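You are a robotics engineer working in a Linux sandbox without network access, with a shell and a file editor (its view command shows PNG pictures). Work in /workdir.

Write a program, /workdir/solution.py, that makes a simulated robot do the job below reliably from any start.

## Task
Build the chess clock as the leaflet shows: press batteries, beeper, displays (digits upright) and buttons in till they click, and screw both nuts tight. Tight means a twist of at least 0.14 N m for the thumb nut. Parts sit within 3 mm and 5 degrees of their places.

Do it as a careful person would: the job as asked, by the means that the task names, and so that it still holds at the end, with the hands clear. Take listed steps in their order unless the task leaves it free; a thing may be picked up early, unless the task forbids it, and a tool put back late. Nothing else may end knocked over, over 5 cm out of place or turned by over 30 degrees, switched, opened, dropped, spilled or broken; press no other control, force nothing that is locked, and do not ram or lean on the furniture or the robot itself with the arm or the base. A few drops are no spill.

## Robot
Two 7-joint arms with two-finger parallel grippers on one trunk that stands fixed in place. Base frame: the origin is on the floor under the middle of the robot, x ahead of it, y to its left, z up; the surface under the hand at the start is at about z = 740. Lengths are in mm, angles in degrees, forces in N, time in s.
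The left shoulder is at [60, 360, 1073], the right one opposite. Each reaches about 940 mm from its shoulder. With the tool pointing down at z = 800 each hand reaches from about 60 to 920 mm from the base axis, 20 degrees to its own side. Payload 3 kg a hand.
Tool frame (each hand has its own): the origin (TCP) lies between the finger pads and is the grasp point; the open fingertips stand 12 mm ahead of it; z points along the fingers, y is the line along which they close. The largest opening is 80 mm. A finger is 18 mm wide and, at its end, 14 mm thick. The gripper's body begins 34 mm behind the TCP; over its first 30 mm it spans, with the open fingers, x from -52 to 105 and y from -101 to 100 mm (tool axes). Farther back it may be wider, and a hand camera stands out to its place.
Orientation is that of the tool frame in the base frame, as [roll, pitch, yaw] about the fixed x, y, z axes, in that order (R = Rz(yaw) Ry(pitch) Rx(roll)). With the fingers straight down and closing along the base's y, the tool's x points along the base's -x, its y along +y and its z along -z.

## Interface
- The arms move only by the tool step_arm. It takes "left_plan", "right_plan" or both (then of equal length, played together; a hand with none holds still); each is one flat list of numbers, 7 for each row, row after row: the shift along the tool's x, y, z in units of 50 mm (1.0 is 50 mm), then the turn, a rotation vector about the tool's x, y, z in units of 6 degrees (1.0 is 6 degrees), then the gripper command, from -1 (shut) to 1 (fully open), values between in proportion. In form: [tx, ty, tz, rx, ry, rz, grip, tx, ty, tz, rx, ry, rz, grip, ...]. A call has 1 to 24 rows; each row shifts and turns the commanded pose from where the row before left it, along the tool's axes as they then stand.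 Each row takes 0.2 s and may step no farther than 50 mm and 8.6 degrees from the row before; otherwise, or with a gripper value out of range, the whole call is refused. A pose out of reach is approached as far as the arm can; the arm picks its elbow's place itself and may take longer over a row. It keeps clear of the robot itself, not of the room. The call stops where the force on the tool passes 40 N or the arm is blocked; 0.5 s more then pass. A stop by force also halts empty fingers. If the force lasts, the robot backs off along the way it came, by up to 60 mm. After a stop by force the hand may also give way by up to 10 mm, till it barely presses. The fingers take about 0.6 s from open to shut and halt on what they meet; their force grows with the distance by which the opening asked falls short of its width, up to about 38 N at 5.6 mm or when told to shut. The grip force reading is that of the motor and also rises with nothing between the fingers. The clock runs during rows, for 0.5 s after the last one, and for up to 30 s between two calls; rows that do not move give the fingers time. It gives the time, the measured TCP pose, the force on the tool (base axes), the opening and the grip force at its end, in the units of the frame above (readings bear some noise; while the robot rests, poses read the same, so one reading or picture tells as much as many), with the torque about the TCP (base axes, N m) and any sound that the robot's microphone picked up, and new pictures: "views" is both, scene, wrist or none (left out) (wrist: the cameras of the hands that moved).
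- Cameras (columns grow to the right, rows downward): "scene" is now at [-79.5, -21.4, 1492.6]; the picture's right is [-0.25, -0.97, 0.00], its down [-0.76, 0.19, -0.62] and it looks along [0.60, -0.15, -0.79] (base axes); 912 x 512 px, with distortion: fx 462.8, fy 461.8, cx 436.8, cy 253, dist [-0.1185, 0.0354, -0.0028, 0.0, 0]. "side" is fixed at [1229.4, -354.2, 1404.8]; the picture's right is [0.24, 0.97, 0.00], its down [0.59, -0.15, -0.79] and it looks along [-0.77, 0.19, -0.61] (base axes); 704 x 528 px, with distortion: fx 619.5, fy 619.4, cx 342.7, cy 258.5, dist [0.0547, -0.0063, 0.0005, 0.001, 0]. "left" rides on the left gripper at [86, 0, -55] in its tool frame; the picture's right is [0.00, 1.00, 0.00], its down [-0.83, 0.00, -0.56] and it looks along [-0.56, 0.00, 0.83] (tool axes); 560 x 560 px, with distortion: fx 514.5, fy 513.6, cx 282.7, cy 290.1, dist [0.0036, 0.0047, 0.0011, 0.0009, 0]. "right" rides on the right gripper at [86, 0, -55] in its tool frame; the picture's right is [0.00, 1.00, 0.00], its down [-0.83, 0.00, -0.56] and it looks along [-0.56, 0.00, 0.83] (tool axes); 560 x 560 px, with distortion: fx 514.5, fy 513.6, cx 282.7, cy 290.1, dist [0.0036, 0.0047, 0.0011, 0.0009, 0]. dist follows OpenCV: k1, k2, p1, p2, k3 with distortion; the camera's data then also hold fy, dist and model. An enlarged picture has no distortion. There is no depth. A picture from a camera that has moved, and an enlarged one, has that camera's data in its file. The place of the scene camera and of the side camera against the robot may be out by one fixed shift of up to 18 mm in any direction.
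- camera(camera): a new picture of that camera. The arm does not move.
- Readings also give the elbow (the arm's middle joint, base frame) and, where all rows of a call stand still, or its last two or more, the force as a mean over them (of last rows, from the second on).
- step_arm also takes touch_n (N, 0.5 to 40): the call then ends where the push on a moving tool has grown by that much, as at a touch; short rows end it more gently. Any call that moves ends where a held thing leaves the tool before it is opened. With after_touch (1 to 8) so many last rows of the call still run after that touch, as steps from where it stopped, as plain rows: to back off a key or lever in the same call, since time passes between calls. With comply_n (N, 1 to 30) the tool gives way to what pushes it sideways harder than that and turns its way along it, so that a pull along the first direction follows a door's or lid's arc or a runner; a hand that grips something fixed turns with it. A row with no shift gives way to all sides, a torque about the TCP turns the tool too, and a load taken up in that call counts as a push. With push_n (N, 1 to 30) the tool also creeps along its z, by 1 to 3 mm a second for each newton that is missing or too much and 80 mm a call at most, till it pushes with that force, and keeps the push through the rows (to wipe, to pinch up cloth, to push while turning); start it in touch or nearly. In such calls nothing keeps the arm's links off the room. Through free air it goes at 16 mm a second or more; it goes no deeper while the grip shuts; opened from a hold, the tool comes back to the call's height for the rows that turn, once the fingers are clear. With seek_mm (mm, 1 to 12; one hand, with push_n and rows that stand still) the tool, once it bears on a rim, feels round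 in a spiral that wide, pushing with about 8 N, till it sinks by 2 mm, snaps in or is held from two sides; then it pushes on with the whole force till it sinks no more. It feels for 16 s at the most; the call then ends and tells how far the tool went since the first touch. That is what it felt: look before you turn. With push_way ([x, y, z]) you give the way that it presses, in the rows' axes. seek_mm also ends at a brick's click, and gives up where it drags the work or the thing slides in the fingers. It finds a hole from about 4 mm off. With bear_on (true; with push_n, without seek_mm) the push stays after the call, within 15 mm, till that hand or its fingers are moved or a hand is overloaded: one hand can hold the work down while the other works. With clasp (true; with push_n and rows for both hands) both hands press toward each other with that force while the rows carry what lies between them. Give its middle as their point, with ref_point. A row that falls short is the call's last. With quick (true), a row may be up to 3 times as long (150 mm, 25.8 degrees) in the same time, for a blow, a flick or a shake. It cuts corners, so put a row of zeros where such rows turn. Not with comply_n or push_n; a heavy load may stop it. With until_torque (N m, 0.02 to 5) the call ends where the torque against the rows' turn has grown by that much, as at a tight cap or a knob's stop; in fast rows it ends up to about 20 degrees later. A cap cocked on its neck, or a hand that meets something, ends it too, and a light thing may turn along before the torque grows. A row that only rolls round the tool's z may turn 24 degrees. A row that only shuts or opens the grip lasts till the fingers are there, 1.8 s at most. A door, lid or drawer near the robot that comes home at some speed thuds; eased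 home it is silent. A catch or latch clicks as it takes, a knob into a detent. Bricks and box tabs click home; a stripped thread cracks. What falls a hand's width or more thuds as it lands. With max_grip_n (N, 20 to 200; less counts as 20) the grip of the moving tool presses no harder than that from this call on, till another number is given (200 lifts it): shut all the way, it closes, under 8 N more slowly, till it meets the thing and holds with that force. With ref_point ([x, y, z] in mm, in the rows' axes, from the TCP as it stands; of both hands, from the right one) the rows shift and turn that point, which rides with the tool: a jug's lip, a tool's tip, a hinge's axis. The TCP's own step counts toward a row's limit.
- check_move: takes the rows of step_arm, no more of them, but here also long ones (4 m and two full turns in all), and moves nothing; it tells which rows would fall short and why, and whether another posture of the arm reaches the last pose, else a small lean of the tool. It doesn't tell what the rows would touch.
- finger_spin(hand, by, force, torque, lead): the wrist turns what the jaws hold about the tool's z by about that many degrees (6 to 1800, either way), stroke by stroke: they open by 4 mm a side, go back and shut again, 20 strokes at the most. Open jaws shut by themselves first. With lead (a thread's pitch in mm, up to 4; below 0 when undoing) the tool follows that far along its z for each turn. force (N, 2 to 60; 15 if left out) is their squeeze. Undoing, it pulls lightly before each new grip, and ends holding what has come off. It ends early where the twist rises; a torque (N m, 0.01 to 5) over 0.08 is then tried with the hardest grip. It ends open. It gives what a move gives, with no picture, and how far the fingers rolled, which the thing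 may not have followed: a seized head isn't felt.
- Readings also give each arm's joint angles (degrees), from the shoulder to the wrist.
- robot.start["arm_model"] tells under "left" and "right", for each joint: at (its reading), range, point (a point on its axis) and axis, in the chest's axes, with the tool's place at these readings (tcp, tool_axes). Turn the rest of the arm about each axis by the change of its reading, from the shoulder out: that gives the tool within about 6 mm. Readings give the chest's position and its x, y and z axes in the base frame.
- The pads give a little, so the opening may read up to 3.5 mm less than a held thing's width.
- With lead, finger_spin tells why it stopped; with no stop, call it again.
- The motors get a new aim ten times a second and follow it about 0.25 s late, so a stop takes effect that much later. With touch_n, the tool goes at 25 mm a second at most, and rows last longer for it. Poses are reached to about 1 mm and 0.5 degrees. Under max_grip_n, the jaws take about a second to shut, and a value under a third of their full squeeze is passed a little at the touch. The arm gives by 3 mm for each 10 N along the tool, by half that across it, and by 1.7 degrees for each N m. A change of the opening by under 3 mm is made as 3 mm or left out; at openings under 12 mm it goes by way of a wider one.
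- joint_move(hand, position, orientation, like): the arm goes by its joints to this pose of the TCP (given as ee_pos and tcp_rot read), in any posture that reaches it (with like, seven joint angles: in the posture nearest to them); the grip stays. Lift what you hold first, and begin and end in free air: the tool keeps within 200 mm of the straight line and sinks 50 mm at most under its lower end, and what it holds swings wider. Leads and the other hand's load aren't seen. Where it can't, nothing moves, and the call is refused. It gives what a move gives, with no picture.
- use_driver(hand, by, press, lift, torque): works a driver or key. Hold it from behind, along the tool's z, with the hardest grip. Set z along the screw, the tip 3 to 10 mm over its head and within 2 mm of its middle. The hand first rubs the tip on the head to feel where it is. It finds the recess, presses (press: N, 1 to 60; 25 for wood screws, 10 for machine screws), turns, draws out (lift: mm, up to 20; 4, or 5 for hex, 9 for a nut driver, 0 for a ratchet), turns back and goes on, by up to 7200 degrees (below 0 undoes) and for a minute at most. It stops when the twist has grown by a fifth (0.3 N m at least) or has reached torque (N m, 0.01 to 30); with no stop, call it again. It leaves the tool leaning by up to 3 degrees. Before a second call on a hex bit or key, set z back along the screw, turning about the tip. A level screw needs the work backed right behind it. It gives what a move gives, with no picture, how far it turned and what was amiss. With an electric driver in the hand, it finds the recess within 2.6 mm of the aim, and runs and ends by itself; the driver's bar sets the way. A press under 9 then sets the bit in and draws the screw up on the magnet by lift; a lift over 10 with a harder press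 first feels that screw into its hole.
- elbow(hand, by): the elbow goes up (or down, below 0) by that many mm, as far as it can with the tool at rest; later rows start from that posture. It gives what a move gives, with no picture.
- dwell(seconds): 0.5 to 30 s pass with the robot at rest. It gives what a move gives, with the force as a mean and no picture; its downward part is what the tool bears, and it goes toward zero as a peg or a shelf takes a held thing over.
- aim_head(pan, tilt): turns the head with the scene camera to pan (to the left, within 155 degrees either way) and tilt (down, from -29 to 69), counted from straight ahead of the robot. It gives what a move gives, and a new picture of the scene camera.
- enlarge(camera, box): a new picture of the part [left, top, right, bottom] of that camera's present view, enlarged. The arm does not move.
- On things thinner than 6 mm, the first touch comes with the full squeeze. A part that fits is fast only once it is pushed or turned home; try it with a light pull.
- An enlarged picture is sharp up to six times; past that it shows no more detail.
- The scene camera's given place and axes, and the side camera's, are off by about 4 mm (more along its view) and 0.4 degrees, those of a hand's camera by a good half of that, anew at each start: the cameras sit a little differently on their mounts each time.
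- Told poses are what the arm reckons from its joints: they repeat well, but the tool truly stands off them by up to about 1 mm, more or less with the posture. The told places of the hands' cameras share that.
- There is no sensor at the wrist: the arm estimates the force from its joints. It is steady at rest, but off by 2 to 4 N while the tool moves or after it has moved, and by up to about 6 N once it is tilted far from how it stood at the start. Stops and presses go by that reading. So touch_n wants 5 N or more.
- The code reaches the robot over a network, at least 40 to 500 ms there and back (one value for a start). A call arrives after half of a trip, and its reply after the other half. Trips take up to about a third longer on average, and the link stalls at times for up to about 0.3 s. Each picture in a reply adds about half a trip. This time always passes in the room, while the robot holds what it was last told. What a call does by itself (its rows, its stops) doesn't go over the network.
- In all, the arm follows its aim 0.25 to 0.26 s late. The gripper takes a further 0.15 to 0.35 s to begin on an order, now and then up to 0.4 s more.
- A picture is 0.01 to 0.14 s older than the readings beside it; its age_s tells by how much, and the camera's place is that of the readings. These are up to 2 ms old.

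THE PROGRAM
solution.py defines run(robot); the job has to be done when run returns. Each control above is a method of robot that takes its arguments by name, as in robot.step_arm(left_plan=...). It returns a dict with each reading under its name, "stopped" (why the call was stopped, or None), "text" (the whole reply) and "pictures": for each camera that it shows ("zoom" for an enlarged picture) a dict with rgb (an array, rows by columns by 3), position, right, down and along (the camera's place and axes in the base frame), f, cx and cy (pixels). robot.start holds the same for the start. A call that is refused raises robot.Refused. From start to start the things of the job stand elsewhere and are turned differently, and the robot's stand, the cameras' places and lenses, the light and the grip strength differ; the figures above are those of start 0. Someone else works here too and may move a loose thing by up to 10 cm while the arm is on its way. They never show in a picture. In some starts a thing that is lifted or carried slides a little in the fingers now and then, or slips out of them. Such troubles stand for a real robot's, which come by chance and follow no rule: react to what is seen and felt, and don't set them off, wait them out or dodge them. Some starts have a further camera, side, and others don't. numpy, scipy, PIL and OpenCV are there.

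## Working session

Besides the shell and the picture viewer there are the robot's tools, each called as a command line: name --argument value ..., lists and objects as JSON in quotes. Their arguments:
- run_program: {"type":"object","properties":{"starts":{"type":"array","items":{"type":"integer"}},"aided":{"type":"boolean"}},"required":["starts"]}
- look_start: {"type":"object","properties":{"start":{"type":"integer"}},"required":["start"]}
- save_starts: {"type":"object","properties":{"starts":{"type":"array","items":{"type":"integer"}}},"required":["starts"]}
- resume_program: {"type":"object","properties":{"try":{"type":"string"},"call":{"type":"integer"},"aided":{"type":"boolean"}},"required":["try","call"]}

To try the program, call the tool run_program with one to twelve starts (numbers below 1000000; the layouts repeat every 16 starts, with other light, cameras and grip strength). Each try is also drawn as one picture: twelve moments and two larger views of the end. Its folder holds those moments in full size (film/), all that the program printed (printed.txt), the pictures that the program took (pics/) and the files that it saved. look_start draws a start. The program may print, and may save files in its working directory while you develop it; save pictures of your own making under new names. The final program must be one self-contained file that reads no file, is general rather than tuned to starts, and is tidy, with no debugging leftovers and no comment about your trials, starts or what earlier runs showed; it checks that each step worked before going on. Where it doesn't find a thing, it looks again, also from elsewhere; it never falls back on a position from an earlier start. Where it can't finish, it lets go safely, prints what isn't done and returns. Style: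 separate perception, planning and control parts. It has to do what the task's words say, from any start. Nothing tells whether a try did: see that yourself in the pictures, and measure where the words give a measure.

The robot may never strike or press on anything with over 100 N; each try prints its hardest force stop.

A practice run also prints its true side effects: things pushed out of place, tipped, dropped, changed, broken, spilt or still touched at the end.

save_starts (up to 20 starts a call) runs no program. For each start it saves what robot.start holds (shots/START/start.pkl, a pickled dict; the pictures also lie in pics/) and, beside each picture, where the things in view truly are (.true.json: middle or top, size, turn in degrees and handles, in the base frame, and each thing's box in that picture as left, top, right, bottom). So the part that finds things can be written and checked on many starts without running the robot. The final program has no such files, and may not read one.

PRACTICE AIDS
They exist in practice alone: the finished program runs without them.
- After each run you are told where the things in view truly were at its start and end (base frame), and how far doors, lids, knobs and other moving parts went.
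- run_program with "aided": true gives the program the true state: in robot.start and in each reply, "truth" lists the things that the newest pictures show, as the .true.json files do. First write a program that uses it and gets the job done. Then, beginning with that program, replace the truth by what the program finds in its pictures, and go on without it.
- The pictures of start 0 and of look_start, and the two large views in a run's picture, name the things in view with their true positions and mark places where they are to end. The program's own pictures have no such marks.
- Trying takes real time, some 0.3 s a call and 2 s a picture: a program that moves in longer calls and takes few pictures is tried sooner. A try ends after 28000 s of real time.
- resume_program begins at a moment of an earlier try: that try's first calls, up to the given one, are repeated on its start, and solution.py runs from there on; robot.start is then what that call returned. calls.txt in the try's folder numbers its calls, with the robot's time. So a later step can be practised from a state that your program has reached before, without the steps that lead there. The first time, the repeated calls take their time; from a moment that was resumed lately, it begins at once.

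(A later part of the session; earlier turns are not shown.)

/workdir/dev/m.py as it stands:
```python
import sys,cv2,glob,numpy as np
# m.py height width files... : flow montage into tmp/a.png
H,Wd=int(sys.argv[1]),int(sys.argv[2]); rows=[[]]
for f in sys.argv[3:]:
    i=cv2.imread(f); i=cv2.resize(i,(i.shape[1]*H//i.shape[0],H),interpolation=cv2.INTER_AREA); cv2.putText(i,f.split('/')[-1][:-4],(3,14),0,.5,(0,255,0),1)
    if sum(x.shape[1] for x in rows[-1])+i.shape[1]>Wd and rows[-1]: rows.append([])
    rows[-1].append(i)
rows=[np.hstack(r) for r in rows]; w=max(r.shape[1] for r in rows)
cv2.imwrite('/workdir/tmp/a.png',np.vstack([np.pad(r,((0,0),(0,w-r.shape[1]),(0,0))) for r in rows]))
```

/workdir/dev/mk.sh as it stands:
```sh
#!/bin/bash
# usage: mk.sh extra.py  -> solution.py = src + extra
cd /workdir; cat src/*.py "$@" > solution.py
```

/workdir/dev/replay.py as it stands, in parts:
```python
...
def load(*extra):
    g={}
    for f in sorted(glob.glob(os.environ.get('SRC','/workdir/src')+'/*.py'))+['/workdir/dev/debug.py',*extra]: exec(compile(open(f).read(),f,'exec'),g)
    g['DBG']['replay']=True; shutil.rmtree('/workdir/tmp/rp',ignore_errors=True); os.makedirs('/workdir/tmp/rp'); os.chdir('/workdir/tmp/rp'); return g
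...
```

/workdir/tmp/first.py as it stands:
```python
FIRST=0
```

run_program --starts '[2012,2013,2014,2015,2016,2017,2018,2019,2020,2021,2022,2023]'

```text
start 2012: the program ran to its end; ended at 1833 s after 848 calls; force stops 0; side effects: none; picture: runs/056_start2012/film.png
truly, at the start (base frame, mm): clock case middle [656.0, 73.0, 764.0], turned 1.0 degrees; circuit board middle [759.0, 212.0, 759.0], turned -141.0 degrees; rocker bar middle [622.0, -180.0, 760.0], turned -90.0 degrees; clock cover middle [774.0, -167.0, 754.0], turned -172.0 degrees; white plunger middle [734.0, -281.0, 758.0], turned 66.0 degrees; black plunger middle [552.0, -52.0, 758.0], turned -75.0 degrees; battery middle [494.0, 320.0, 747.0], turned 157.0 degrees; battery middle [697.0, -47.0, 747.0], turned -12.0 degrees; beeper middle [515.0, 97.0, 747.0], turned -55.0 degrees; clock display middle [502.0, 183.0, 747.0], turned 122.0 degrees; clock display middle [645.0, 402.0, 747.0], turned -94.0 degrees; push button middle [814.0, 73.0, 746.0], turned 152.0 degrees; push button middle [763.0, -25.0, 746.0], turned 102.0 degrees; push button middle [532.0, -175.0, 754.0], turned -97.0 degrees; push button middle [633.0, -466.0, 746.0], turned -150.0 degrees; thumb nut middle [526.0, -434.0, 747.0], turned 122.0 degrees
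truly, at the end (base frame, mm): clock case middle [655.0, 68.0, 764.0], turned 0.0 degrees; circuit board middle [655.0, 53.0, 770.0], turned 0.0 degrees; rocker bar middle [656.0, 101.0, 770.0], turned 0.0 degrees; clock cover middle [655.0, 67.0, 780.0], turned 0.0 degrees; white plunger middle [604.0, 102.0, 793.0], turned 110.0 degrees; black plunger middle [705.0, 101.0, 794.0], turned -45.0 degrees; battery middle [615.0, 54.0, 755.0], turned 180.0 degrees; battery middle [695.0, 53.0, 755.0], turned -1.0 degrees; beeper middle [655.0, 54.0, 753.0], turned 15.0 degrees; clock display middle [697.0, 65.0, 773.0], turned 0.0 degrees; clock display middle [613.0, 65.0, 773.0], turned 0.0 degrees; push button middle [694.0, 35.0, 777.0], turned 46.0 degrees; push button middle [616.0, 35.0, 777.0], turned -89.0 degrees; push button middle [642.0, 35.0, 777.0], turned 137.0 degrees; push button middle [668.0, 35.0, 777.0], turned -134.0 degrees; thumb nut middle [728.0, 35.0, 788.0], turned 108.0 degrees
The chess clock is built.

start 2013: the program ran to its end; ended at 2002 s after 1024 calls; force stops 0; side effects: none; picture: runs/056_start2013/film.png
truly, at the start (base frame, mm): clock case middle [633.0, 39.0, 764.0], turned -91.0 degrees; circuit board middle [671.0, 226.0, 762.0], turned 85.0 degrees; rocker bar middle [566.0, -158.0, 760.0], turned -88.0 degrees; clock cover middle [704.0, -198.0, 754.0], turned -97.0 degrees; white plunger middle [787.0, -369.0, 758.0], turned 93.0 degrees; black plunger middle [560.0, -394.0, 758.0], turned 17.0 degrees; battery middle [516.0, 447.0, 747.0], turned 17.0 degrees; battery middle [491.0, 196.0, 755.0], turned 161.0 degrees; beeper middle [435.0, 227.0, 747.0], turned 69.0 degrees;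 clock display middle [521.0, 64.0, 747.0], turned 103.0 degrees; clock display middle [460.0, 106.0, 747.0], turned -90.0 degrees; push button middle [754.0, 77.0, 746.0], turned -82.0 degrees; push button middle [468.0, 17.0, 746.0], turned -54.0 degrees; push button middle [591.0, -249.0, 754.0], turned -102.0 degrees; push button middle [528.0, -124.0, 754.0], turned -60.0 degrees; thumb nut middle [425.0, -372.0, 747.0], turned -2.0 degrees
truly, at the end (base frame, mm): clock case middle [632.0, 37.0, 764.0], turned -89.0 degrees; circuit board middle [618.0, 36.0, 770.0], turned -89.0 degrees; rocker bar middle [666.0, 38.0, 770.0], turned -89.0 degrees; clock cover middle [632.0, 37.0, 780.0], turned -89.0 degrees; white plunger middle [665.0, 88.0, 794.0], turned 140.0 degrees; black plunger middle [667.0, -12.0, 793.0], turned 44.0 degrees; battery middle [617.0, 77.0, 755.0], turned -89.0 degrees; battery middle [619.0, -3.0, 755.0], turned 91.0 degrees; beeper middle [618.0, 37.0, 753.0], turned 55.0 degrees; clock display middle [631.0, -6.0, 773.0], turned -89.0 degrees; clock display middle [629.0, 78.0, 773.0], turned -89.0 degrees; push button middle [600.0, 23.0, 777.0], turned -83.0 degrees; push button middle [599.0, 75.0, 777.0], turned 1.0 degrees; push button middle [601.0, -3.0, 777.0], turned -33.0 degrees; push button middle [600.0, 49.0, 777.0], turned 46.0 degrees; thumb nut middle [601.0, -37.0, 788.0], turned 3.0 degrees
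Setback: the left arm was stopped: stopped in row 20 (left hand): the held thing left the tool; the commanded pose is now the measured one.
Setback: the right arm was stopped: stopped in row 20 (right hand): the held thing left the tool; the commanded pose is now the measured one.
Setback: the rocker bar cannot be put in as it is held.
Setback: the fingers closed to 0.0 mm on the rocker bar.
Setback: the rocker bar cannot be put in as it is held.
The chess clock is built.

start 2014: the program ran to its end; ended at 1795 s after 890 calls; force stops 0; side effects: none; picture: runs/056_start2014/film.png
truly, at the start (base frame, mm): clock case middle [635.0, 65.0, 764.0], turned 11.0 degrees; circuit board middle [778.0, 283.0, 752.0], turned -90.0 degrees; rocker bar middle [622.0, -180.0, 760.0], turned -90.0 degrees; clock cover middle [850.0, -320.0, 754.0], turned -26.0 degrees; white plunger middle [522.0, -186.0, 766.0], turned -169.0 degrees; black plunger middle [523.0, -350.0, 766.0], turned 7.0 degrees; battery middle [497.0, 176.0, 747.0], turned -136.0 degrees; battery middle [609.0, 395.0, 755.0], turned 170.0 degrees; beeper middle [563.0, -51.0, 747.0], turned -42.0 degrees; clock display middle [498.0, 258.0, 747.0], turned -130.0 degrees; clock display middle [600.0, 222.0, 755.0], turned -6.0 degrees; push button middle [783.0, -88.0, 746.0], turned 10.0 degrees; push button middle [513.0, -17.0, 746.0], turned -111.0 degrees; push button middle [517.0, -64.0, 746.0], turned 178.0 degrees; push button middle [537.0, -112.0, 754.0], turned -69.0 degrees; thumb nut middle [775.0, -196.0, 747.0], turned -120.0 degrees
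truly, at the end (base frame, mm): clock case middle [632.0, 59.0, 764.0], turned 12.0 degrees; circuit board middle [635.0, 45.0, 770.0], turned 12.0 degrees; rocker bar middle [625.0, 92.0, 770.0], turned -168.0 degrees; clock cover middle [631.0, 58.0, 780.0], turned 12.0 degrees; white plunger middle [575.0, 81.0, 793.0], turned -142.0 degrees; black plunger middle [673.0, 103.0, 794.0], turned 35.0 degrees; battery middle [596.0, 37.0, 755.0], turned 11.0 degrees; battery middle [674.0, 53.0, 755.0], turned 12.0 degrees; beeper middle [635.0, 45.0, 753.0], turned -90.0 degrees; clock display middle [592.0, 48.0, 773.0], turned 12.0 degrees; clock display middle [674.0, 65.0, 773.0], turned 12.0 degrees; push button middle [601.0, 19.0, 777.0], turned -82.0 degrees; push button middle [677.0, 35.0, 777.0], turned -1.0 degrees; push button middle [626.0, 24.0, 777.0], turned -34.0 degrees; push button middle [652.0, 30.0, 777.0], turned 59.0 degrees; thumb nut middle [567.0, 13.0, 788.0], turned -154.0 degrees
Setback: the left fingers met something.
Setback: there is no room for the fingers round the button.
The chess clock is built.

start 2015: the program ran to its end; ended at 2082 s after 931 calls; force stops 0; side effects: none; picture: runs/056_start2015/film.png
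truly, at the start (base frame, mm): clock case middle [671.0, 12.0, 764.0], turned -178.0 degrees; circuit board middle [719.0, 171.0, 759.0], turned -59.0 degrees; rocker bar middle [586.0, -163.0, 760.0], turned -91.0 degrees; clock cover middle [724.0, -242.0, 754.0], turned -90.0 degrees; white plunger middle [458.0, -210.0, 758.0], turned 103.0 degrees; black plunger middle [563.0, -431.0, 758.0], turned -92.0 degrees; battery middle [454.0, 116.0, 747.0], turned -116.0 degrees; battery middle [526.0, 38.0, 747.0], turned -136.0 degrees; beeper middle [559.0, 329.0, 755.0], turned 164.0 degrees; clock display middle [522.0, 249.0, 755.0], turned -91.0 degrees; clock display middle [581.0, 414.0, 747.0], turned -19.0 degrees; push button middle [462.0, 242.0, 746.0], turned -125.0 degrees; push button middle [553.0, -111.0, 754.0], turned -19.0 degrees; push button middle [736.0, -399.0, 746.0], turned -2.0 degrees; push button middle [450.0, -36.0, 746.0], turned 74.0 degrees; thumb nut middle [662.0, -119.0, 747.0], turned 177.0 degrees
truly, at the end (base frame, mm): clock case middle [671.0, 11.0, 764.0], turned -176.0 degrees; circuit board middle [670.0, 25.0, 770.0], turned -176.0 degrees; rocker bar middle [674.0, -24.0, 770.0], turned -176.0 degrees; clock cover middle [671.0, 10.0, 780.0], turned -175.0 degrees; white plunger middle [724.0, -19.0, 793.0], turned 119.0 degrees; black plunger middle [625.0, -27.0, 793.0], turned -43.0 degrees; battery middle [630.0, 22.0, 755.0], turned 4.0 degrees; battery middle [710.0, 28.0, 755.0], turned 4.0 degrees; beeper middle [670.0, 25.0, 753.0], turned -162.0 degrees; clock display middle [629.0, 10.0, 773.0], turned -176.0 degrees; clock display middle [713.0, 16.0, 773.0], turned -175.0 degrees; push button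 middle [656.0, 42.0, 777.0], turned 51.0 degrees; push button middle [630.0, 40.0, 777.0], turned 103.0 degrees; push button middle [708.0, 46.0, 777.0], turned -87.0 degrees; push button middle [682.0, 44.0, 777.0], turned 143.0 degrees; thumb nut middle [596.0, 37.0, 788.0], turned 108.0 degrees
Setback: the left arm was stopped: stopped in row 3 (left hand): the held thing left the tool; the commanded pose is now the measured one.
Setback: the left arm was stopped: stopped in row 3 (left hand): the held thing left the tool; the commanded pose is now the measured one.
Setback: the right arm was stopped: stopped (right hand): the held thing left the tool; the commanded pose is now the measured one.
Setback: the right arm was stopped: stopped in row 4 (right hand): the held thing left the tool; the commanded pose is now the measured one.
The chess clock is built.

start 2016: the program ran to its end; ended at 2029 s after 964 calls; force stops 1, the hardest at 40 N; side effects: none; picture: runs/056_start2016/film.png
truly, at the start (base frame, mm): clock case middle [690.0, -85.0, 764.0], turned 90.0 degrees; circuit board middle [441.0, 133.0, 755.0], turned 103.0 degrees; rocker bar middle [522.0, -280.0, 760.0], turned -90.0 degrees; clock cover middle [676.0, -288.0, 754.0], turned -74.0 degrees; white plunger middle [454.0, -529.0, 758.0], turned -108.0 degrees; black plunger middle [568.0, -211.0, 758.0], turned 171.0 degrees; battery middle [553.0, -32.0, 747.0], turned 137.0 degrees; battery middle [554.0, -147.0, 747.0], turned -3.0 degrees; beeper middle [495.0, -6.0, 747.0], turned 149.0 degrees; clock display middle [470.0, 251.0, 757.0], turned 166.0 degrees; clock display middle [586.0, 266.0, 758.0], turned 41.0 degrees; push button middle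 [511.0, -112.0, 746.0], turned -17.0 degrees; push button middle [397.0, -384.0, 746.0], turned -87.0 degrees; push button middle [443.0, -345.0, 754.0], turned -89.0 degrees; push button middle [613.0, -414.0, 746.0], turned 67.0 degrees; thumb nut middle [419.0, -121.0, 747.0], turned 83.0 degrees
truly, at the end (base frame, mm): clock case middle [688.0, -90.0, 764.0], turned 86.0 degrees; circuit board middle [702.0, -91.0, 770.0], turned 86.0 degrees; rocker bar middle [655.0, -88.0, 770.0], turned -94.0 degrees; clock cover middle [688.0, -90.0, 780.0], turned 86.0 degrees; white plunger middle [651.0, -137.0, 794.0], turned -53.0 degrees; black plunger middle [658.0, -38.0, 793.0], turned -44.0 degrees; battery middle [700.0, -131.0, 755.0], turned 86.0 degrees; battery middle [705.0, -51.0, 755.0], turned 86.0 degrees; beeper middle [702.0, -91.0, 753.0], turned 143.0 degrees; clock display middle [687.0, -132.0, 773.0], turned 86.0 degrees; clock display middle [693.0, -48.0, 773.0], turned 86.0 degrees; push button middle [717.0, -131.0, 777.0], turned -3.0 degrees; push button middle [723.0, -53.0, 777.0], turned 77.0 degrees; push button middle [721.0, -79.0, 777.0], turned -47.0 degrees; push button middle [719.0, -105.0, 777.0], turned 68.0 degrees; thumb nut middle [725.0, -19.0, 788.0], turned 56.0 degrees
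Setback: the left display does not click.
The chess clock is built.

start 2017: the program ran to its end; ended at 2429 s after 1046 calls; force stops 0; side effects: none; picture: runs/056_start2017/film.png
truly, at the start (base frame, mm): clock case middle [532.0, -36.0, 764.0], turned -176.0 degrees; circuit board middle [637.0, 248.0, 764.0], turned -94.0 degrees; rocker bar middle [522.0, -230.0, 760.0], turned -90.0 degrees; clock cover middle [725.0, -368.0, 754.0], turned -12.0 degrees; white plunger middle [598.0, -189.0, 758.0], turned -109.0 degrees; black plunger middle [429.0, -455.0, 758.0], turned -79.0 degrees; battery middle [601.0, 67.0, 747.0], turned 17.0 degrees; battery middle [406.0, -5.0, 747.0], turned 121.0 degrees; beeper middle [574.0, 185.0, 755.0], turned -108.0 degrees; clock display middle [531.0, 265.0, 760.0], turned -55.0 degrees; clock display middle [667.0, -79.0, 747.0], turned -112.0 degrees; push button middle [532.0, -459.0, 746.0], turned -120.0 degrees; push button middle [526.0, 64.0, 746.0], turned -156.0 degrees; push button middle [485.0, -456.0, 746.0], turned 55.0 degrees; push button middle [408.0, -505.0, 746.0], turned 171.0 degrees; thumb nut middle [604.0, -484.0, 747.0], turned -163.0 degrees
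truly, at the end (base frame, mm): clock case middle [529.0, -39.0, 764.0], turned -175.0 degrees; circuit board middle [529.0, -24.0, 770.0], turned -175.0 degrees; rocker bar middle [533.0, -72.0, 770.0], turned -175.0 degrees; clock cover middle [530.0, -38.0, 780.0], turned -175.0 degrees; white plunger middle [583.0, -68.0, 793.0], turned -89.0 degrees; black plunger middle [483.0, -77.0, 794.0], turned -53.0 degrees; battery middle [488.0, -28.0, 755.0], turned 5.0 degrees; battery middle [568.0, -21.0, 755.0], turned 5.0 degrees; beeper middle [528.0, -25.0, 753.0], turned 90.0 degrees; clock display middle [572.0, -32.0, 773.0], turned -175.0 degrees; clock display middle [488.0, -40.0, 773.0], turned -175.0 degrees; push button middle [566.0, -3.0, 777.0], turned -81.0 degrees; push button middle [488.0, -10.0, 777.0], turned 124.0 degrees; push button middle [540.0, -5.0, 777.0], turned -40.0 degrees; push button middle [514.0, -8.0, 777.0], turned -130.0 degrees; thumb nut middle [599.0, 0.0, 788.0], turned -164.0 degrees
Setback: the right arm was stopped: stopped in row 22 (right hand): the held thing left the tool; the commanded pose is now the measured one.
Setback: the right arm was stopped: stopped in row 12 (right hand): the held thing left the tool; the commanded pose is now the measured one.
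Setback: the black plunger is not where it was.
Setback: the black plunger is not where it was.
Setback: the black plunger is not where it was.
Setback: the black plunger is not where it was.
The chess clock is built.

start 2018: the program ran to its end; ended at 1841 s after 969 calls; force stops 0; side effects: clock beeper on the floor; picture: runs/056_start2018/film.png
truly, at the start (base frame, mm): clock case middle [790.0, -53.0, 764.0], turned -90.0 degrees; circuit board middle [846.0, 225.0, 753.0], turned -174.0 degrees; rocker bar middle [672.0, -280.0, 760.0], turned -90.0 degrees; clock cover middle [838.0, -383.0, 754.0], turned 37.0 degrees; white plunger middle [603.0, -532.0, 758.0], turned -100.0 degrees; black plunger middle [836.0, -246.0, 758.0], turned -58.0 degrees; battery middle [677.0, 29.0, 747.0], turned -177.0 degrees; battery middle [562.0, 32.0, 747.0], turned 160.0 degrees; beeper middle [697.0, -19.0, 747.0], turned -23.0 degrees; clock display middle [583.0, -85.0, 747.0], turned 78.0 degrees; clock display middle [694.0, -152.0, 747.0], turned 40.0 degrees; push button middle [532.0, -428.0, 746.0], turned 120.0 degrees; push button middle [616.0, -162.0, 746.0], turned -18.0 degrees; push button middle [627.0, -239.0, 754.0], turned -147.0 degrees; push button middle [754.0, -221.0, 746.0], turned 133.0 degrees; thumb nut middle [645.0, -36.0, 747.0], turned 122.0 degrees
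truly, at the end (base frame, mm): clock case middle [618.0, -40.0, 764.0], turned -80.0 degrees; circuit board middle [846.0, 225.0, 753.0], turned -174.0 degrees; rocker bar middle [672.0, -280.0, 760.0], turned -90.0 degrees; clock cover middle [791.0, -439.0, 754.0], turned 90.0 degrees; white plunger middle [603.0, -532.0, 758.0], turned -100.0 degrees; black plunger middle [836.0, -246.0, 758.0], turned -58.0 degrees; battery middle [598.0, -3.0, 755.0], turned -80.0 degrees; battery middle [612.0, -82.0, 755.0], turned -80.0 degrees; beeper middle [230.0, 416.0, 7.0], turned 51.0 degrees; clock display middle [550.0, 201.0, 747.0], turned -90.0 degrees; clock display middle [761.0, -298.0, 747.0], turned -90.0 degrees; push button middle [532.0, -428.0, 746.0], turned 120.0 degrees; push button middle [551.0, -530.0, 747.0], turned -178.0 degrees; push button middle [627.0, -239.0, 754.0], turned -147.0 degrees; push button middle [754.0, -221.0, 746.0], turned 133.0 degrees; thumb nut middle [551.0, 383.0, 747.0], turned -59.0 degrees
Setback: the right arm was stopped: stopped in row 8 (right hand): the held thing left the tool; the commanded pose is now the measured one.
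Setback: the right arm was stopped: stopped in row 11 (right hand): the held thing left the tool; the commanded pose is now the measured one.
Setback: the right arm was stopped: stopped in row 12 (right hand): the held thing left the tool; the commanded pose is now the measured one.
Setback: no beeper is to be seen.
Setback: no beeper is to be seen.
Setback: no beeper is to be seen.
Setback: no beeper is to be seen.
Setback: no beeper is to be seen.
Setback: no beeper is to be seen.
Setback: no beeper is to be seen.
Setback: no beeper is to be seen.
Setback: no beeper is to be seen.
Setback: no beeper is to be seen.
Setback: no beeper is to be seen.
Not done: put the beeper in; put the board in; put the left display in; put the right display in; put the button 1 in; put the button 2 in; put the button 3 in; put the button 4 in; put the rocker bar in; put the cover in; put the left nut in; tighten the left nut; put the right nut in; tighten the right nut; put the white plunger in; put the black plunger in.

start 2019: the program ran to its end; ended at 1830 s after 905 calls; force stops 0; side effects: none; picture: runs/056_start2019/film.png
truly, at the start (base frame, mm): clock case middle [746.0, -32.0, 764.0], turned -89.0 degrees; circuit board middle [648.0, 426.0, 756.0], turned -82.0 degrees; rocker bar middle [622.0, -180.0, 760.0], turned -90.0 degrees; clock cover middle [752.0, -234.0, 754.0], turned 108.0 degrees; white plunger middle [476.0, -236.0, 758.0], turned 15.0 degrees; black plunger middle [648.0, -370.0, 766.0], turned -95.0 degrees; battery middle [563.0, 125.0, 747.0], turned -77.0 degrees; battery middle [667.0, 108.0, 747.0], turned -19.0 degrees; beeper middle [506.0, -59.0, 747.0], turned -112.0 degrees; clock display middle [509.0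, 386.0, 755.0], turned -18.0 degrees; clock display middle [729.0, 222.0, 752.0], turned 147.0 degrees; push button middle [728.0, 112.0, 746.0], turned 170.0 degrees; push button middle [588.0, 20.0, 746.0], turned -117.0 degrees; push button middle [484.0, 74.0, 746.0], turned 125.0 degrees; push button middle [835.0, -86.0, 746.0], turned -35.0 degrees; thumb nut middle [586.0, -22.0, 747.0], turned 154.0 degrees
truly, at the end (base frame, mm): clock case middle [630.0, -17.0, 764.0], turned -179.0 degrees; circuit board middle [631.0, -2.0, 770.0], turned -179.0 degrees; rocker bar middle [631.0, -51.0, 770.0], turned -179.0 degrees; clock cover middle [631.0, -17.0, 780.0], turned -179.0 degrees; white plunger middle [682.0, -50.0, 794.0], turned 30.0 degrees; black plunger middle [582.0, -51.0, 793.0], turned -34.0 degrees; battery middle [670.0, -3.0, 755.0], turned 0.0 degrees; battery middle [590.0, -3.0, 755.0], turned 0.0 degrees; beeper middle [630.0, -3.0, 753.0], turned -156.0 degrees; clock display middle [589.0, -15.0, 773.0], turned -179.0 degrees; clock display middle [673.0, -14.0, 773.0], turned -179.0 degrees; push button middle [617.0, 15.0, 777.0], turned 47.0 degrees; push button middle [643.0, 16.0, 777.0], turned 139.0 degrees; push button middle [669.0, 16.0, 777.0], turned -87.0 degrees; push button middle [591.0, 15.0, 777.0], turned -47.0 degrees; thumb nut middle [557.0, 14.0, 788.0], turned 163.0 degrees
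The chess clock is built.

start 2020: the program ran to its end; ended at 2157 s after 951 calls; force stops 0; side effects: none; picture: runs/056_start2020/film.png
truly, at the start (base frame, mm): clock case middle [610.0, -30.0, 764.0], turned -90.0 degrees; circuit board middle [599.0, 169.0, 763.0], turned -168.0 degrees; rocker bar middle [572.0, -230.0, 760.0], turned -90.0 degrees; clock cover middle [790.0, -337.0, 754.0], turned -30.0 degrees; white plunger middle [481.0, -50.0, 758.0], turned 117.0 degrees; black plunger middle [426.0, -258.0, 758.0], turned -174.0 degrees; battery middle [499.0, 58.0, 747.0], turned -48.0 degrees; battery middle [760.0, 169.0, 747.0], turned 135.0 degrees; beeper middle [516.0, -91.0, 747.0], turned 152.0 degrees; clock display middle [433.0, 202.0, 747.0], turned 110.0 degrees; clock display middle [698.0, 4.0, 747.0], turned 77.0 degrees; push button middle [760.0, -61.0, 746.0], turned -87.0 degrees; push button middle [541.0, -288.0, 754.0], turned -166.0 degrees; push button middle [548.0, -136.0, 746.0], turned -2.0 degrees; push button middle [690.0, -477.0, 746.0], turned -175.0 degrees; thumb nut middle [449.0, -437.0, 747.0], turned 173.0 degrees
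truly, at the end (base frame, mm): clock case middle [606.0, -29.0, 764.0], turned -88.0 degrees; circuit board middle [592.0, -30.0, 770.0], turned -88.0 degrees; rocker bar middle [640.0, -28.0, 770.0], turned -88.0 degrees; clock cover middle [606.0, -29.0, 780.0], turned -88.0 degrees; white plunger middle [639.0, 21.0, 794.0], turned 134.0 degrees; black plunger middle [642.0, -78.0, 793.0], turned -158.0 degrees; battery middle [593.0, -70.0, 755.0], turned -88.0 degrees; battery middle [590.0, 10.0, 755.0], turned 92.0 degrees; beeper middle [592.0, -30.0, 753.0], turned 108.0 degrees; clock display middle [606.0, -72.0, 773.0], turned -88.0 degrees; clock display middle [603.0, 12.0, 773.0], turned -88.0 degrees; push button middle [576.0, -70.0, 777.0], turned -100.0 degrees; push button middle [574.0, -18.0, 777.0], turned -134.0 degrees; push button middle [575.0, -44.0, 777.0], turned -27.0 degrees; push button middle [573.0, 8.0, 777.0], turned 1.0 degrees; thumb nut middle [576.0, -103.0, 788.0], turned -78.0 degrees
Setback: the left arm was stopped: stopped in row 4 (left hand): the held thing left the tool; the commanded pose is now the measured one.
Setback: the right arm was stopped: stopped in row 17 (right hand): the held thing left the tool; the commanded pose is now the measured one.
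Setback: the right nut cannot be put in as it is held.
The chess clock is built.

start 2021: the program ran to its end; ended at 2132 s after 894 calls; force stops 0; side effects: none; picture: runs/056_start2021/film.png
truly, at the start (base frame, mm): clock case middle [587.0, -93.0, 764.0], turned -87.0 degrees; circuit board middle [750.0, 259.0, 759.0], turned 14.0 degrees; rocker bar middle [572.0, -280.0, 760.0], turned -90.0 degrees; clock cover middle [726.0, -316.0, 754.0], turned -77.0 degrees; white plunger middle [601.0, -447.0, 766.0], turned -140.0 degrees; black plunger middle [651.0, -442.0, 758.0], turned 37.0 degrees; battery middle [465.0, 281.0, 747.0], turned 39.0 degrees; battery middle [554.0, 40.0, 747.0], turned 11.0 degrees; beeper middle [500.0, -156.0, 747.0], turned 67.0 degrees; clock display middle [510.0, 114.0, 751.0], turned -50.0 degrees; clock display middle [608.0, 121.0, 755.0], turned -19.0 degrees; push button middle [630.0, -331.0, 746.0], turned -166.0 degrees; push button middle [713.0, -53.0, 746.0], turned 108.0 degrees; push button middle [690.0, -147.0, 746.0], turned 5.0 degrees; push button middle [560.0, -534.0, 746.0], turned 48.0 degrees; thumb nut middle [444.0, -299.0, 747.0], turned 174.0 degrees
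truly, at the end (base frame, mm): clock case middle [581.0, -100.0, 764.0], turned -88.0 degrees; circuit board middle [567.0, -101.0, 770.0], turned -88.0 degrees; rocker bar middle [615.0, -99.0, 770.0], turned -88.0 degrees; clock cover middle [582.0, -100.0, 780.0], turned -88.0 degrees; white plunger middle [615.0, -49.0, 794.0], turned -93.0 degrees; black plunger middle [618.0, -149.0, 793.0], turned 24.0 degrees; battery middle [566.0, -60.0, 755.0], turned -88.0 degrees; battery middle [569.0, -140.0, 755.0], turned 92.0 degrees; beeper middle [567.0, -100.0, 753.0], turned 129.0 degrees; clock display middle [581.0, -143.0, 773.0], turned -88.0 degrees; clock display middle [578.0, -59.0, 773.0], turned -88.0 degrees; push button middle [551.0, -141.0, 777.0], turned -164.0 degrees; push button middle [550.0, -115.0, 777.0], turned -42.0 degrees; push button middle [548.0, -63.0, 777.0], turned 3.0 degrees; push button middle [549.0, -89.0, 777.0], turned -133.0 degrees; thumb nut middle [552.0, -174.0, 788.0], turned -156.0 degrees
Setback: the fingers closed to 0.0 mm on the battery.
Setback: the right battery does not go in.
The chess clock is built.

start 2022: the program ran to its end; ended at 2049 s after 1019 calls; force stops 0; side effects: none; picture: runs/056_start2022/film.png
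truly, at the start (base frame, mm): clock case middle [518.0, -144.0, 764.0], turned -76.0 degrees; circuit board middle [703.0, -155.0, 747.0], turned 83.0 degrees; rocker bar middle [539.0, -336.0, 760.0], turned -89.0 degrees; clock cover middle [649.0, -347.0, 754.0], turned -89.0 degrees; white plunger middle [478.0, -449.0, 766.0], turned -143.0 degrees; black plunger middle [500.0, -619.0, 758.0], turned 124.0 degrees; battery middle [665.0, -16.0, 747.0], turned 89.0 degrees; battery middle [402.0, -111.0, 747.0], turned -24.0 degrees; beeper middle [475.0, 115.0, 755.0], turned -39.0 degrees; clock display middle [407.0, -36.0, 747.0], turned 72.0 degrees; clock display middle [650.0, 180.0, 755.0], turned 36.0 degrees; push button middle [740.0, -338.0, 746.0], turned 143.0 degrees; push button middle [625.0, -167.0, 746.0], turned 57.0 degrees; push button middle [415.0, -189.0, 746.0], turned 172.0 degrees; push button middle [639.0, -492.0, 746.0], turned 179.0 degrees; thumb nut middle [501.0, -350.0, 755.0], turned 68.0 degrees
truly, at the end (base frame, mm): clock case middle [516.0, -152.0, 764.0], turned -76.0 degrees; circuit board middle [503.0, -156.0, 770.0], turned -76.0 degrees; rocker bar middle [549.0, -144.0, 770.0], turned -76.0 degrees; clock cover middle [516.0, -152.0, 780.0], turned -76.0 degrees; white plunger middle [538.0, -96.0, 794.0], turned -79.0 degrees; black plunger middle [562.0, -193.0, 793.0], turned 168.0 degrees; battery middle [493.0, -117.0, 755.0], turned 104.0 degrees; battery middle [512.0, -195.0, 755.0], turned -76.0 degrees; beeper middle [503.0, -156.0, 753.0], turned 4.0 degrees; clock display middle [525.0, -194.0, 773.0], turned -76.0 degrees; clock display middle [505.0, -112.0, 773.0], turned -76.0 degrees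; push button middle [495.0, -198.0, 777.0], turned 9.0 degrees; push button middle [476.0, -122.0, 777.0], turned 14.0 degrees; push button middle [482.0, -147.0, 777.0], turned -120.0 degrees; push button middle [489.0, -173.0, 777.0], turned -31.0 degrees; thumb nut middle [468.0, -89.0, 788.0], turned 80.0 degrees
Setback: the rocker bar cannot be put in as it is held.
Setback: the right arm was stopped: stopped in row 5 (right hand): the held thing left the tool; the commanded pose is now the measured one.
Setback: the cover does not go in.
Setback: the right arm was stopped: stopped in row 5 (right hand): the held thing left the tool; the commanded pose is now the measured one.
Setback: the right arm was stopped: stopped in row 13 (right hand): the held thing left the tool; the commanded pose is now the measured one.
The chess clock is built.

start 2023: the program ran to its end; ended at 2046 s after 1018 calls; force stops 0; side effects: none; picture: runs/056_start2023/film.png
truly, at the start (base frame, mm): clock case middle [725.0, 7.0, 764.0], turned -90.0 degrees; circuit board middle [738.0, 198.0, 763.0], turned -67.0 degrees; rocker bar middle [672.0, -180.0, 760.0], turned -90.0 degrees; clock cover middle [877.0, -284.0, 754.0], turned -22.0 degrees; white plunger middle [813.0, -111.0, 758.0], turned 172.0 degrees; black plunger middle [857.0, -135.0, 758.0], turned 147.0 degrees; battery middle [586.0, 404.0, 747.0], turned -18.0 degrees; battery middle [594.0, 242.0, 755.0], turned 49.0 degrees; beeper middle [630.0, -11.0, 747.0], turned -134.0 degrees; clock display middle [839.0, 238.0, 747.0], turned -75.0 degrees; clock display middle [534.0, 194.0, 747.0], turned -105.0 degrees; push button middle [825.0, -49.0, 746.0], turned 12.0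 degrees; push button middle [616.0, -61.0, 746.0], turned -1.0 degrees; push button middle [574.0, 5.0, 746.0], turned -136.0 degrees; push button middle [622.0, 31.0, 746.0], turned 13.0 degrees; thumb nut middle [628.0, -312.0, 755.0], turned -54.0 degrees
truly, at the end (base frame, mm): clock case middle [619.0, 25.0, 764.0], turned 0.0 degrees; circuit board middle [619.0, 11.0, 770.0], turned 0.0 degrees; rocker bar middle [619.0, 60.0, 770.0], turned -179.0 degrees; clock cover middle [619.0, 26.0, 780.0], turned 0.0 degrees; white plunger middle [569.0, 60.0, 793.0], turned -128.0 degrees; black plunger middle [668.0, 60.0, 794.0], turned 163.0 degrees; battery middle [579.0, 11.0, 755.0], turned 1.0 degrees; battery middle [659.0, 12.0, 755.0], turned -179.0 degrees; beeper middle [619.0, 11.0, 753.0], turned -88.0 degrees; clock display middle [661.0, 24.0, 773.0], turned 0.0 degrees; clock display middle [577.0, 23.0, 773.0], turned 0.0 degrees; push button middle [632.0, -7.0, 777.0], turned -133.0 degrees; push button middle [658.0, -6.0, 777.0], turned 11.0 degrees; push button middle [580.0, -7.0, 777.0], turned 82.0 degrees; push button middle [606.0, -7.0, 777.0], turned -49.0 degrees; thumb nut middle [692.0, -6.0, 788.0], turned -81.0 degrees
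Setback: the button is not where it was.
The chess clock is built.
```

View /workdir/runs/056_start2018/film.png

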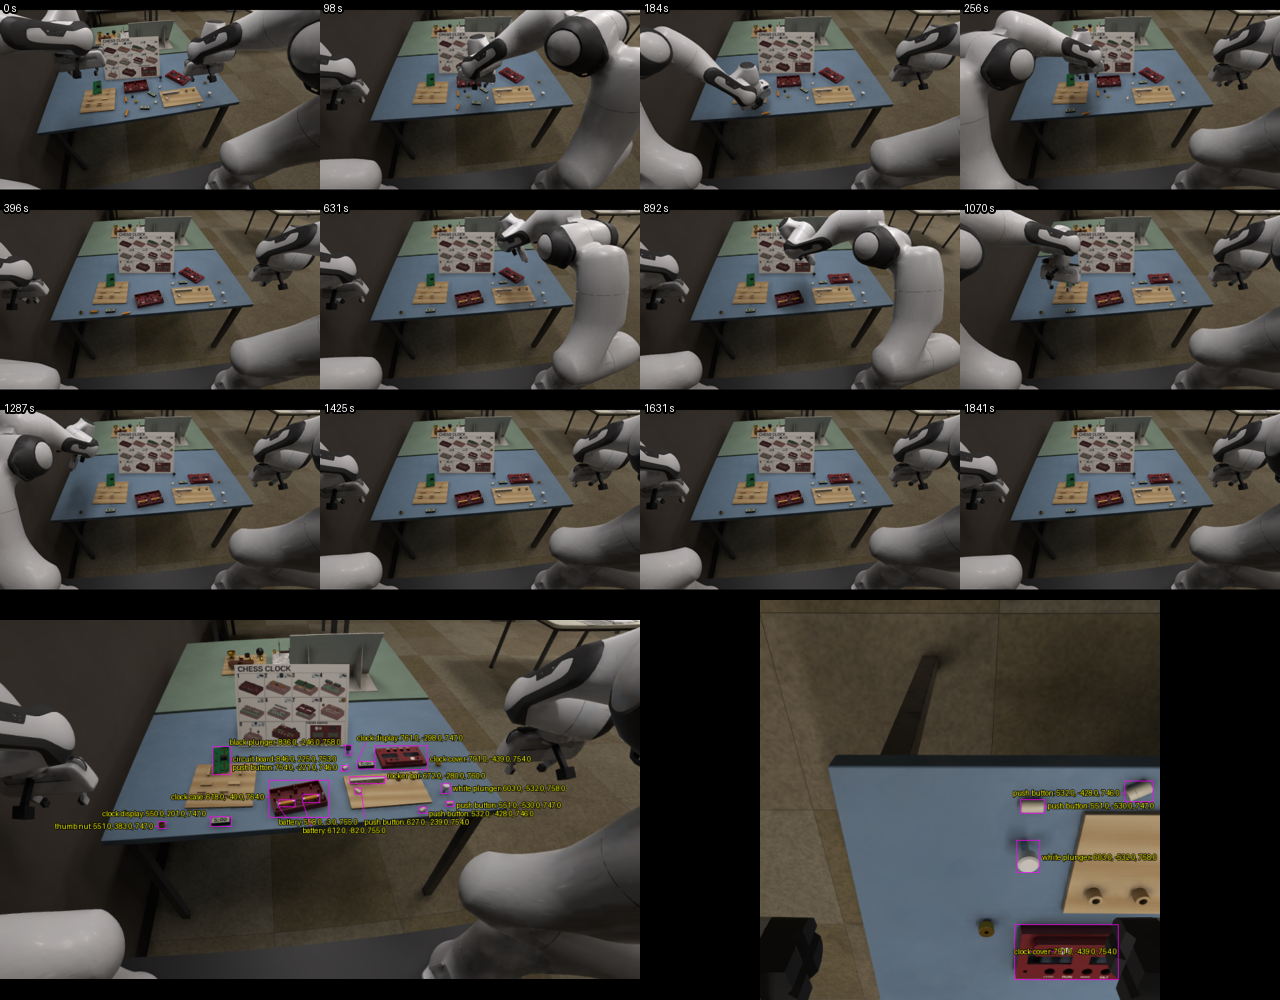

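```bash
cd /workdir && dev/mk.sh dev/debug.py tmp/first.py; ls runs/056_start2018/pics | wc -l
```

```text
654
```

```bash
cd /workdir && grep aim_head runs/056_start2018/calls.txt | head -8; ls runs/056_start2018/pics | grep scene.png | head; python - <<'E'
import glob,json,os
for f in sorted(glob.glob('runs/056_start2018/pics/*.json'))[:175]:
    j=json.load(open(f))
    p=[round(v) for v in j['position']]
    if p[2]<1400 or 'scene' in f: print(os.path.basename(f)[:-5],p,end=' | ')
E
```

```text
5 9.5 s aim_head
48 125.8 s aim_head
207 395.5 s aim_head
365 668.8 s aim_head
437 803.7 s aim_head
490 910.5 s aim_head
543 1014.0 s aim_head
596 1116.8 s aim_head
000_scene.png
006_scene.png
059_scene.png
234_scene.png
401_scene.png
476_scene.png
531_scene.png
586_scene.png
640_scene.png
696_scene.png
000_left [444, 176, 1141] | 000_right [415, -372, 1056] | 000_scene [-72, -19, 1503] | 006_scene [-72, -10, 1500] | 016_right [695, -109, 930] | 020_right [713, 43, 948] | 025_right [805, -176, 947] | 029_right [682, -61, 980] | 033_right [709, -125, 979] | 037_zoom [497, -65, 960] | 039_zoom [508, -16, 960] | 041_zoom [485, -114, 961] | 045_zoom [500, -71, 878] | 059_scene [-72, -10, 1500] | 071_zoom [476, -8, 956] | 073_zoom [484, 43, 957] | 075_zoom [468, -58, 956] | 078_zoom [484, -7, 877] | 1000_left [478, 438, 1061] | 1003_left [738, 442, 1062] | 1008_right [480, -220, 1062] | 1011_right [740, -222, 1062] | 1014_right [479, -440, 1062] | 1018_right [740, -441, 1062] | 101_zoom [630, -210, 963] | 103_zoom [598, -173, 963] | 105_zoom [662, -249, 963] | 108_zoom [626, -206, 878] | 119_zoom [759, -215, 873] | 133_zoom [589, 23, 959] | 136_zoom [586, 72, 959] | 138_zoom [591, -28, 959] | 141_zoom [589, 23, 876] | 159_zoom [644, 48, 964] | 161_zoom [693, 48, 963] | 163_zoom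 [593, 48, 964] | 166_zoom [643, 44, 883] | 187_zoom [526, -134, 958] | 189_zoom [542, -87, 958] | 191_zoom [511, -183, 958] | 194_zoom [526, -135, 872] | 204_zoom [550, -438, 869] | 215_right [739, -139, 971] | 217_zoom [689, -139, 971] | 219_zoom [789, -139, 971] | 223_right [742, -140, 885] | 234_scene [-72, -10, 1500] | 246_left [578, -13, 1060] | 249_left [525, 24, 932] | 252_left [659, 75, 948] | 255_left [520, -119, 948] | 258_left [603, 12, 980] | 262_left [560, -45, 978] | 265_zoom [549, 388, 958] | 267_zoom [599, 388, 959] | 269_zoom [498, 388, 958] | 272_zoom [549, 388, 875] | 282_zoom [681, 98, 949] | 283_zoom [681, 98, 949] | 285_zoom [582, 80, 852] | 286_left [582, 80, 852] | 307_zoom [536, 22, 958] | 309_zoom [486, 11, 958] | 311_zoom [585, 33, 959] | 314_zoom [537, 22, 875] | 324_zoom [566, -178, 948] | 325_zoom [566, -178, 948] | 327_zoom [625, -167, 851] | 328_right [625, -167, 851] | 339_right [620, -42, 1086] | 344_left [478, 2, 1062] | 347_left [740, 2, 1062] | 350_left [477, 220, 1062] | 353_left [739, 223, 1062] | 357_left [479, 438, 1061] | 360_left [738, 442, 1063] | 365_right [479, -219, 1062] | 368_right [741, -221, 1062] | 371_right [479, -441, 1062] | 375_right [739, -442, 1062] | 378_right [749, -408, 974] | 380_zoom [718, -367, 973] | 382_zoom [778, -449, 975] | 385_right [749, -407, 888] | 394_right [726, -175, 885] | 401_scene [-72, -10, 1500] | 412_right [618, -43, 1085] | 418_left [477, 1, 1061] | 421_left [741, 3, 1062] | 424_left [477, 220, 1061] | 427_left [739, 222, 1062] | 430_left [478, 439, 1061] | 433_left [738, 443, 1062] | 439_right [478, -220, 1062] | 442_right [741, -221, 1062] | 445_right [479, -440, 1062] | 448_right [740, -441, 1062] | 451_right [736, -175, 975] | 453_zoom [685, -175, 974] | 455_zoom [786, -175, 974] | 458_right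 [738, -175, 889] | 468_right [756, -526, 885] | 476_scene [-72, -10, 1500] | 489_right [617, -43, 1086] | 497_left [477, 0, 1061] | 500_left [741, 4, 1062] | 503_left [478, 221, 1061] | 506_left [739, 223, 1061] | 509_left [478, 439, 1062] | 512_left [738, 442, 1062] | 517_right [480, -221, 1062] | 521_right [740, -221, 1062] | 524_right [479, -440, 1062] | 527_right [740, -442, 1062] | 531_scene [-72, -10, 1500] | 544_right [618, -43, 1086] | 551_left [478, 0, 1062] | 555_left [739, 2, 1062] | 558_left [477, 220, 1062] | 561_left [740, 223, 1061] | 564_left [478, 438, 1062] | 567_left [738, 442, 1061] | 572_right [478, -219, 1061] | 575_right [740, -221, 1062] | 578_right [479, -440, 1062] | 581_right [739, -441, 1062] | 586_scene [-72, -10, 1500] | 
```

```bash
cd /workdir && P=runs/056_start2018/pics; python - <<'E'
import cv2,numpy as np
P='/workdir/runs/056_start2018/pics/'
a=[cv2.resize(cv2.imread(P+f)[150:350,170:760],None,fx=2.2,fy=2.2,interpolation=cv2.INTER_CUBIC) for f in('006_scene.png','059_scene.png','234_scene.png')]
cv2.imwrite('/workdir/tmp/a.png',np.vstack(a))
E
sed -n 28,50p runs/056_start2018/calls.txt | tr '\n' '|'
```

```text
28 98.3 s step_arm|29 99.3 s step_arm|30 99.3 s enlarge|31 100.9 s step_arm|32 101.0 s enlarge|33 102.2 s step_arm|34 102.2 s enlarge|35 104.4 s step_arm|36 105.4 s step_arm|37 105.5 s enlarge|38 106.8 s step_arm|39 108.5 s step_arm|40 110.1 s step_arm|41 111.7 s step_arm|42 113.2 s step_arm|43 114.6 s step_arm|44 116.7 s step_arm|45 118.3 s dwell|46 123.0 s step_arm|47 124.8 s step_arm|48 125.8 s aim_head|49 126.0 s enlarge|50 126.1 s enlarge|
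```

View /workdir/tmp/a.png

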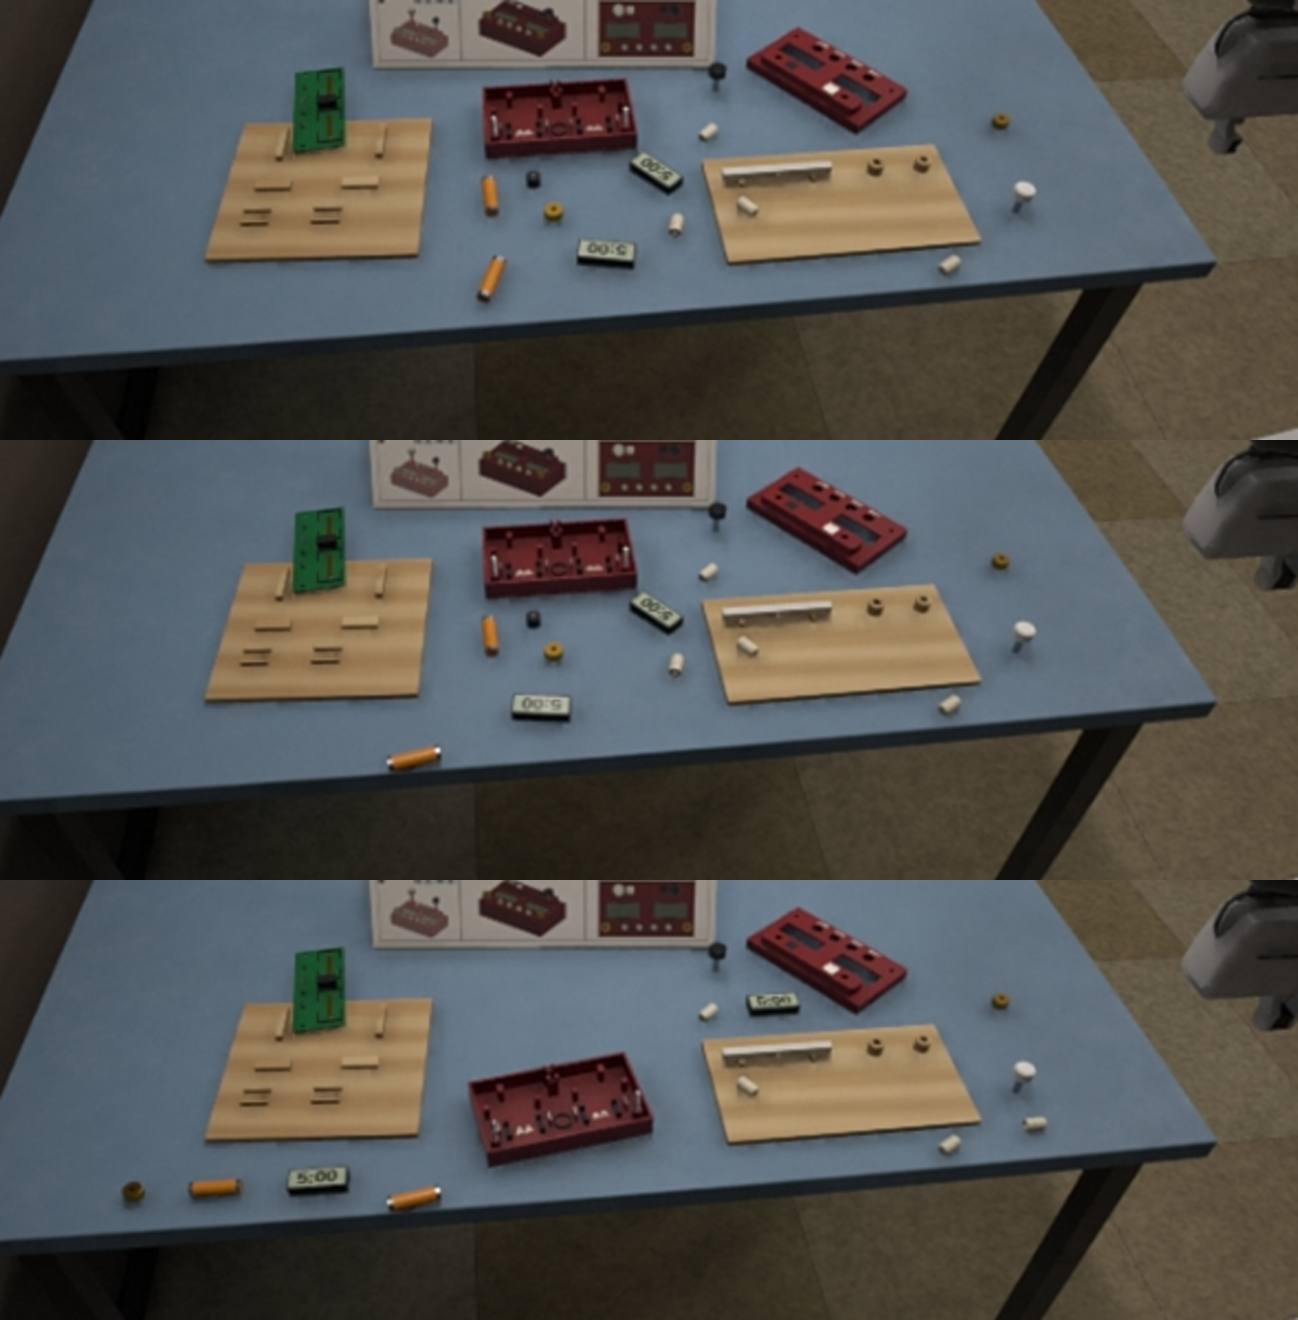

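```bash
cd /workdir && P=runs/056_start2018/pics; python dev/m.py 400 1600 $P/133_zoom.png $P/141_zoom.png $P/159_zoom.png $P/166_zoom.png $P/187_zoom.png $P/215_right.png $P/223_right.png $P/246_left.png $P/252_left.png $P/282_zoom.png $P/324_zoom.png $P/339_right.png
```

```text
(no output)
```

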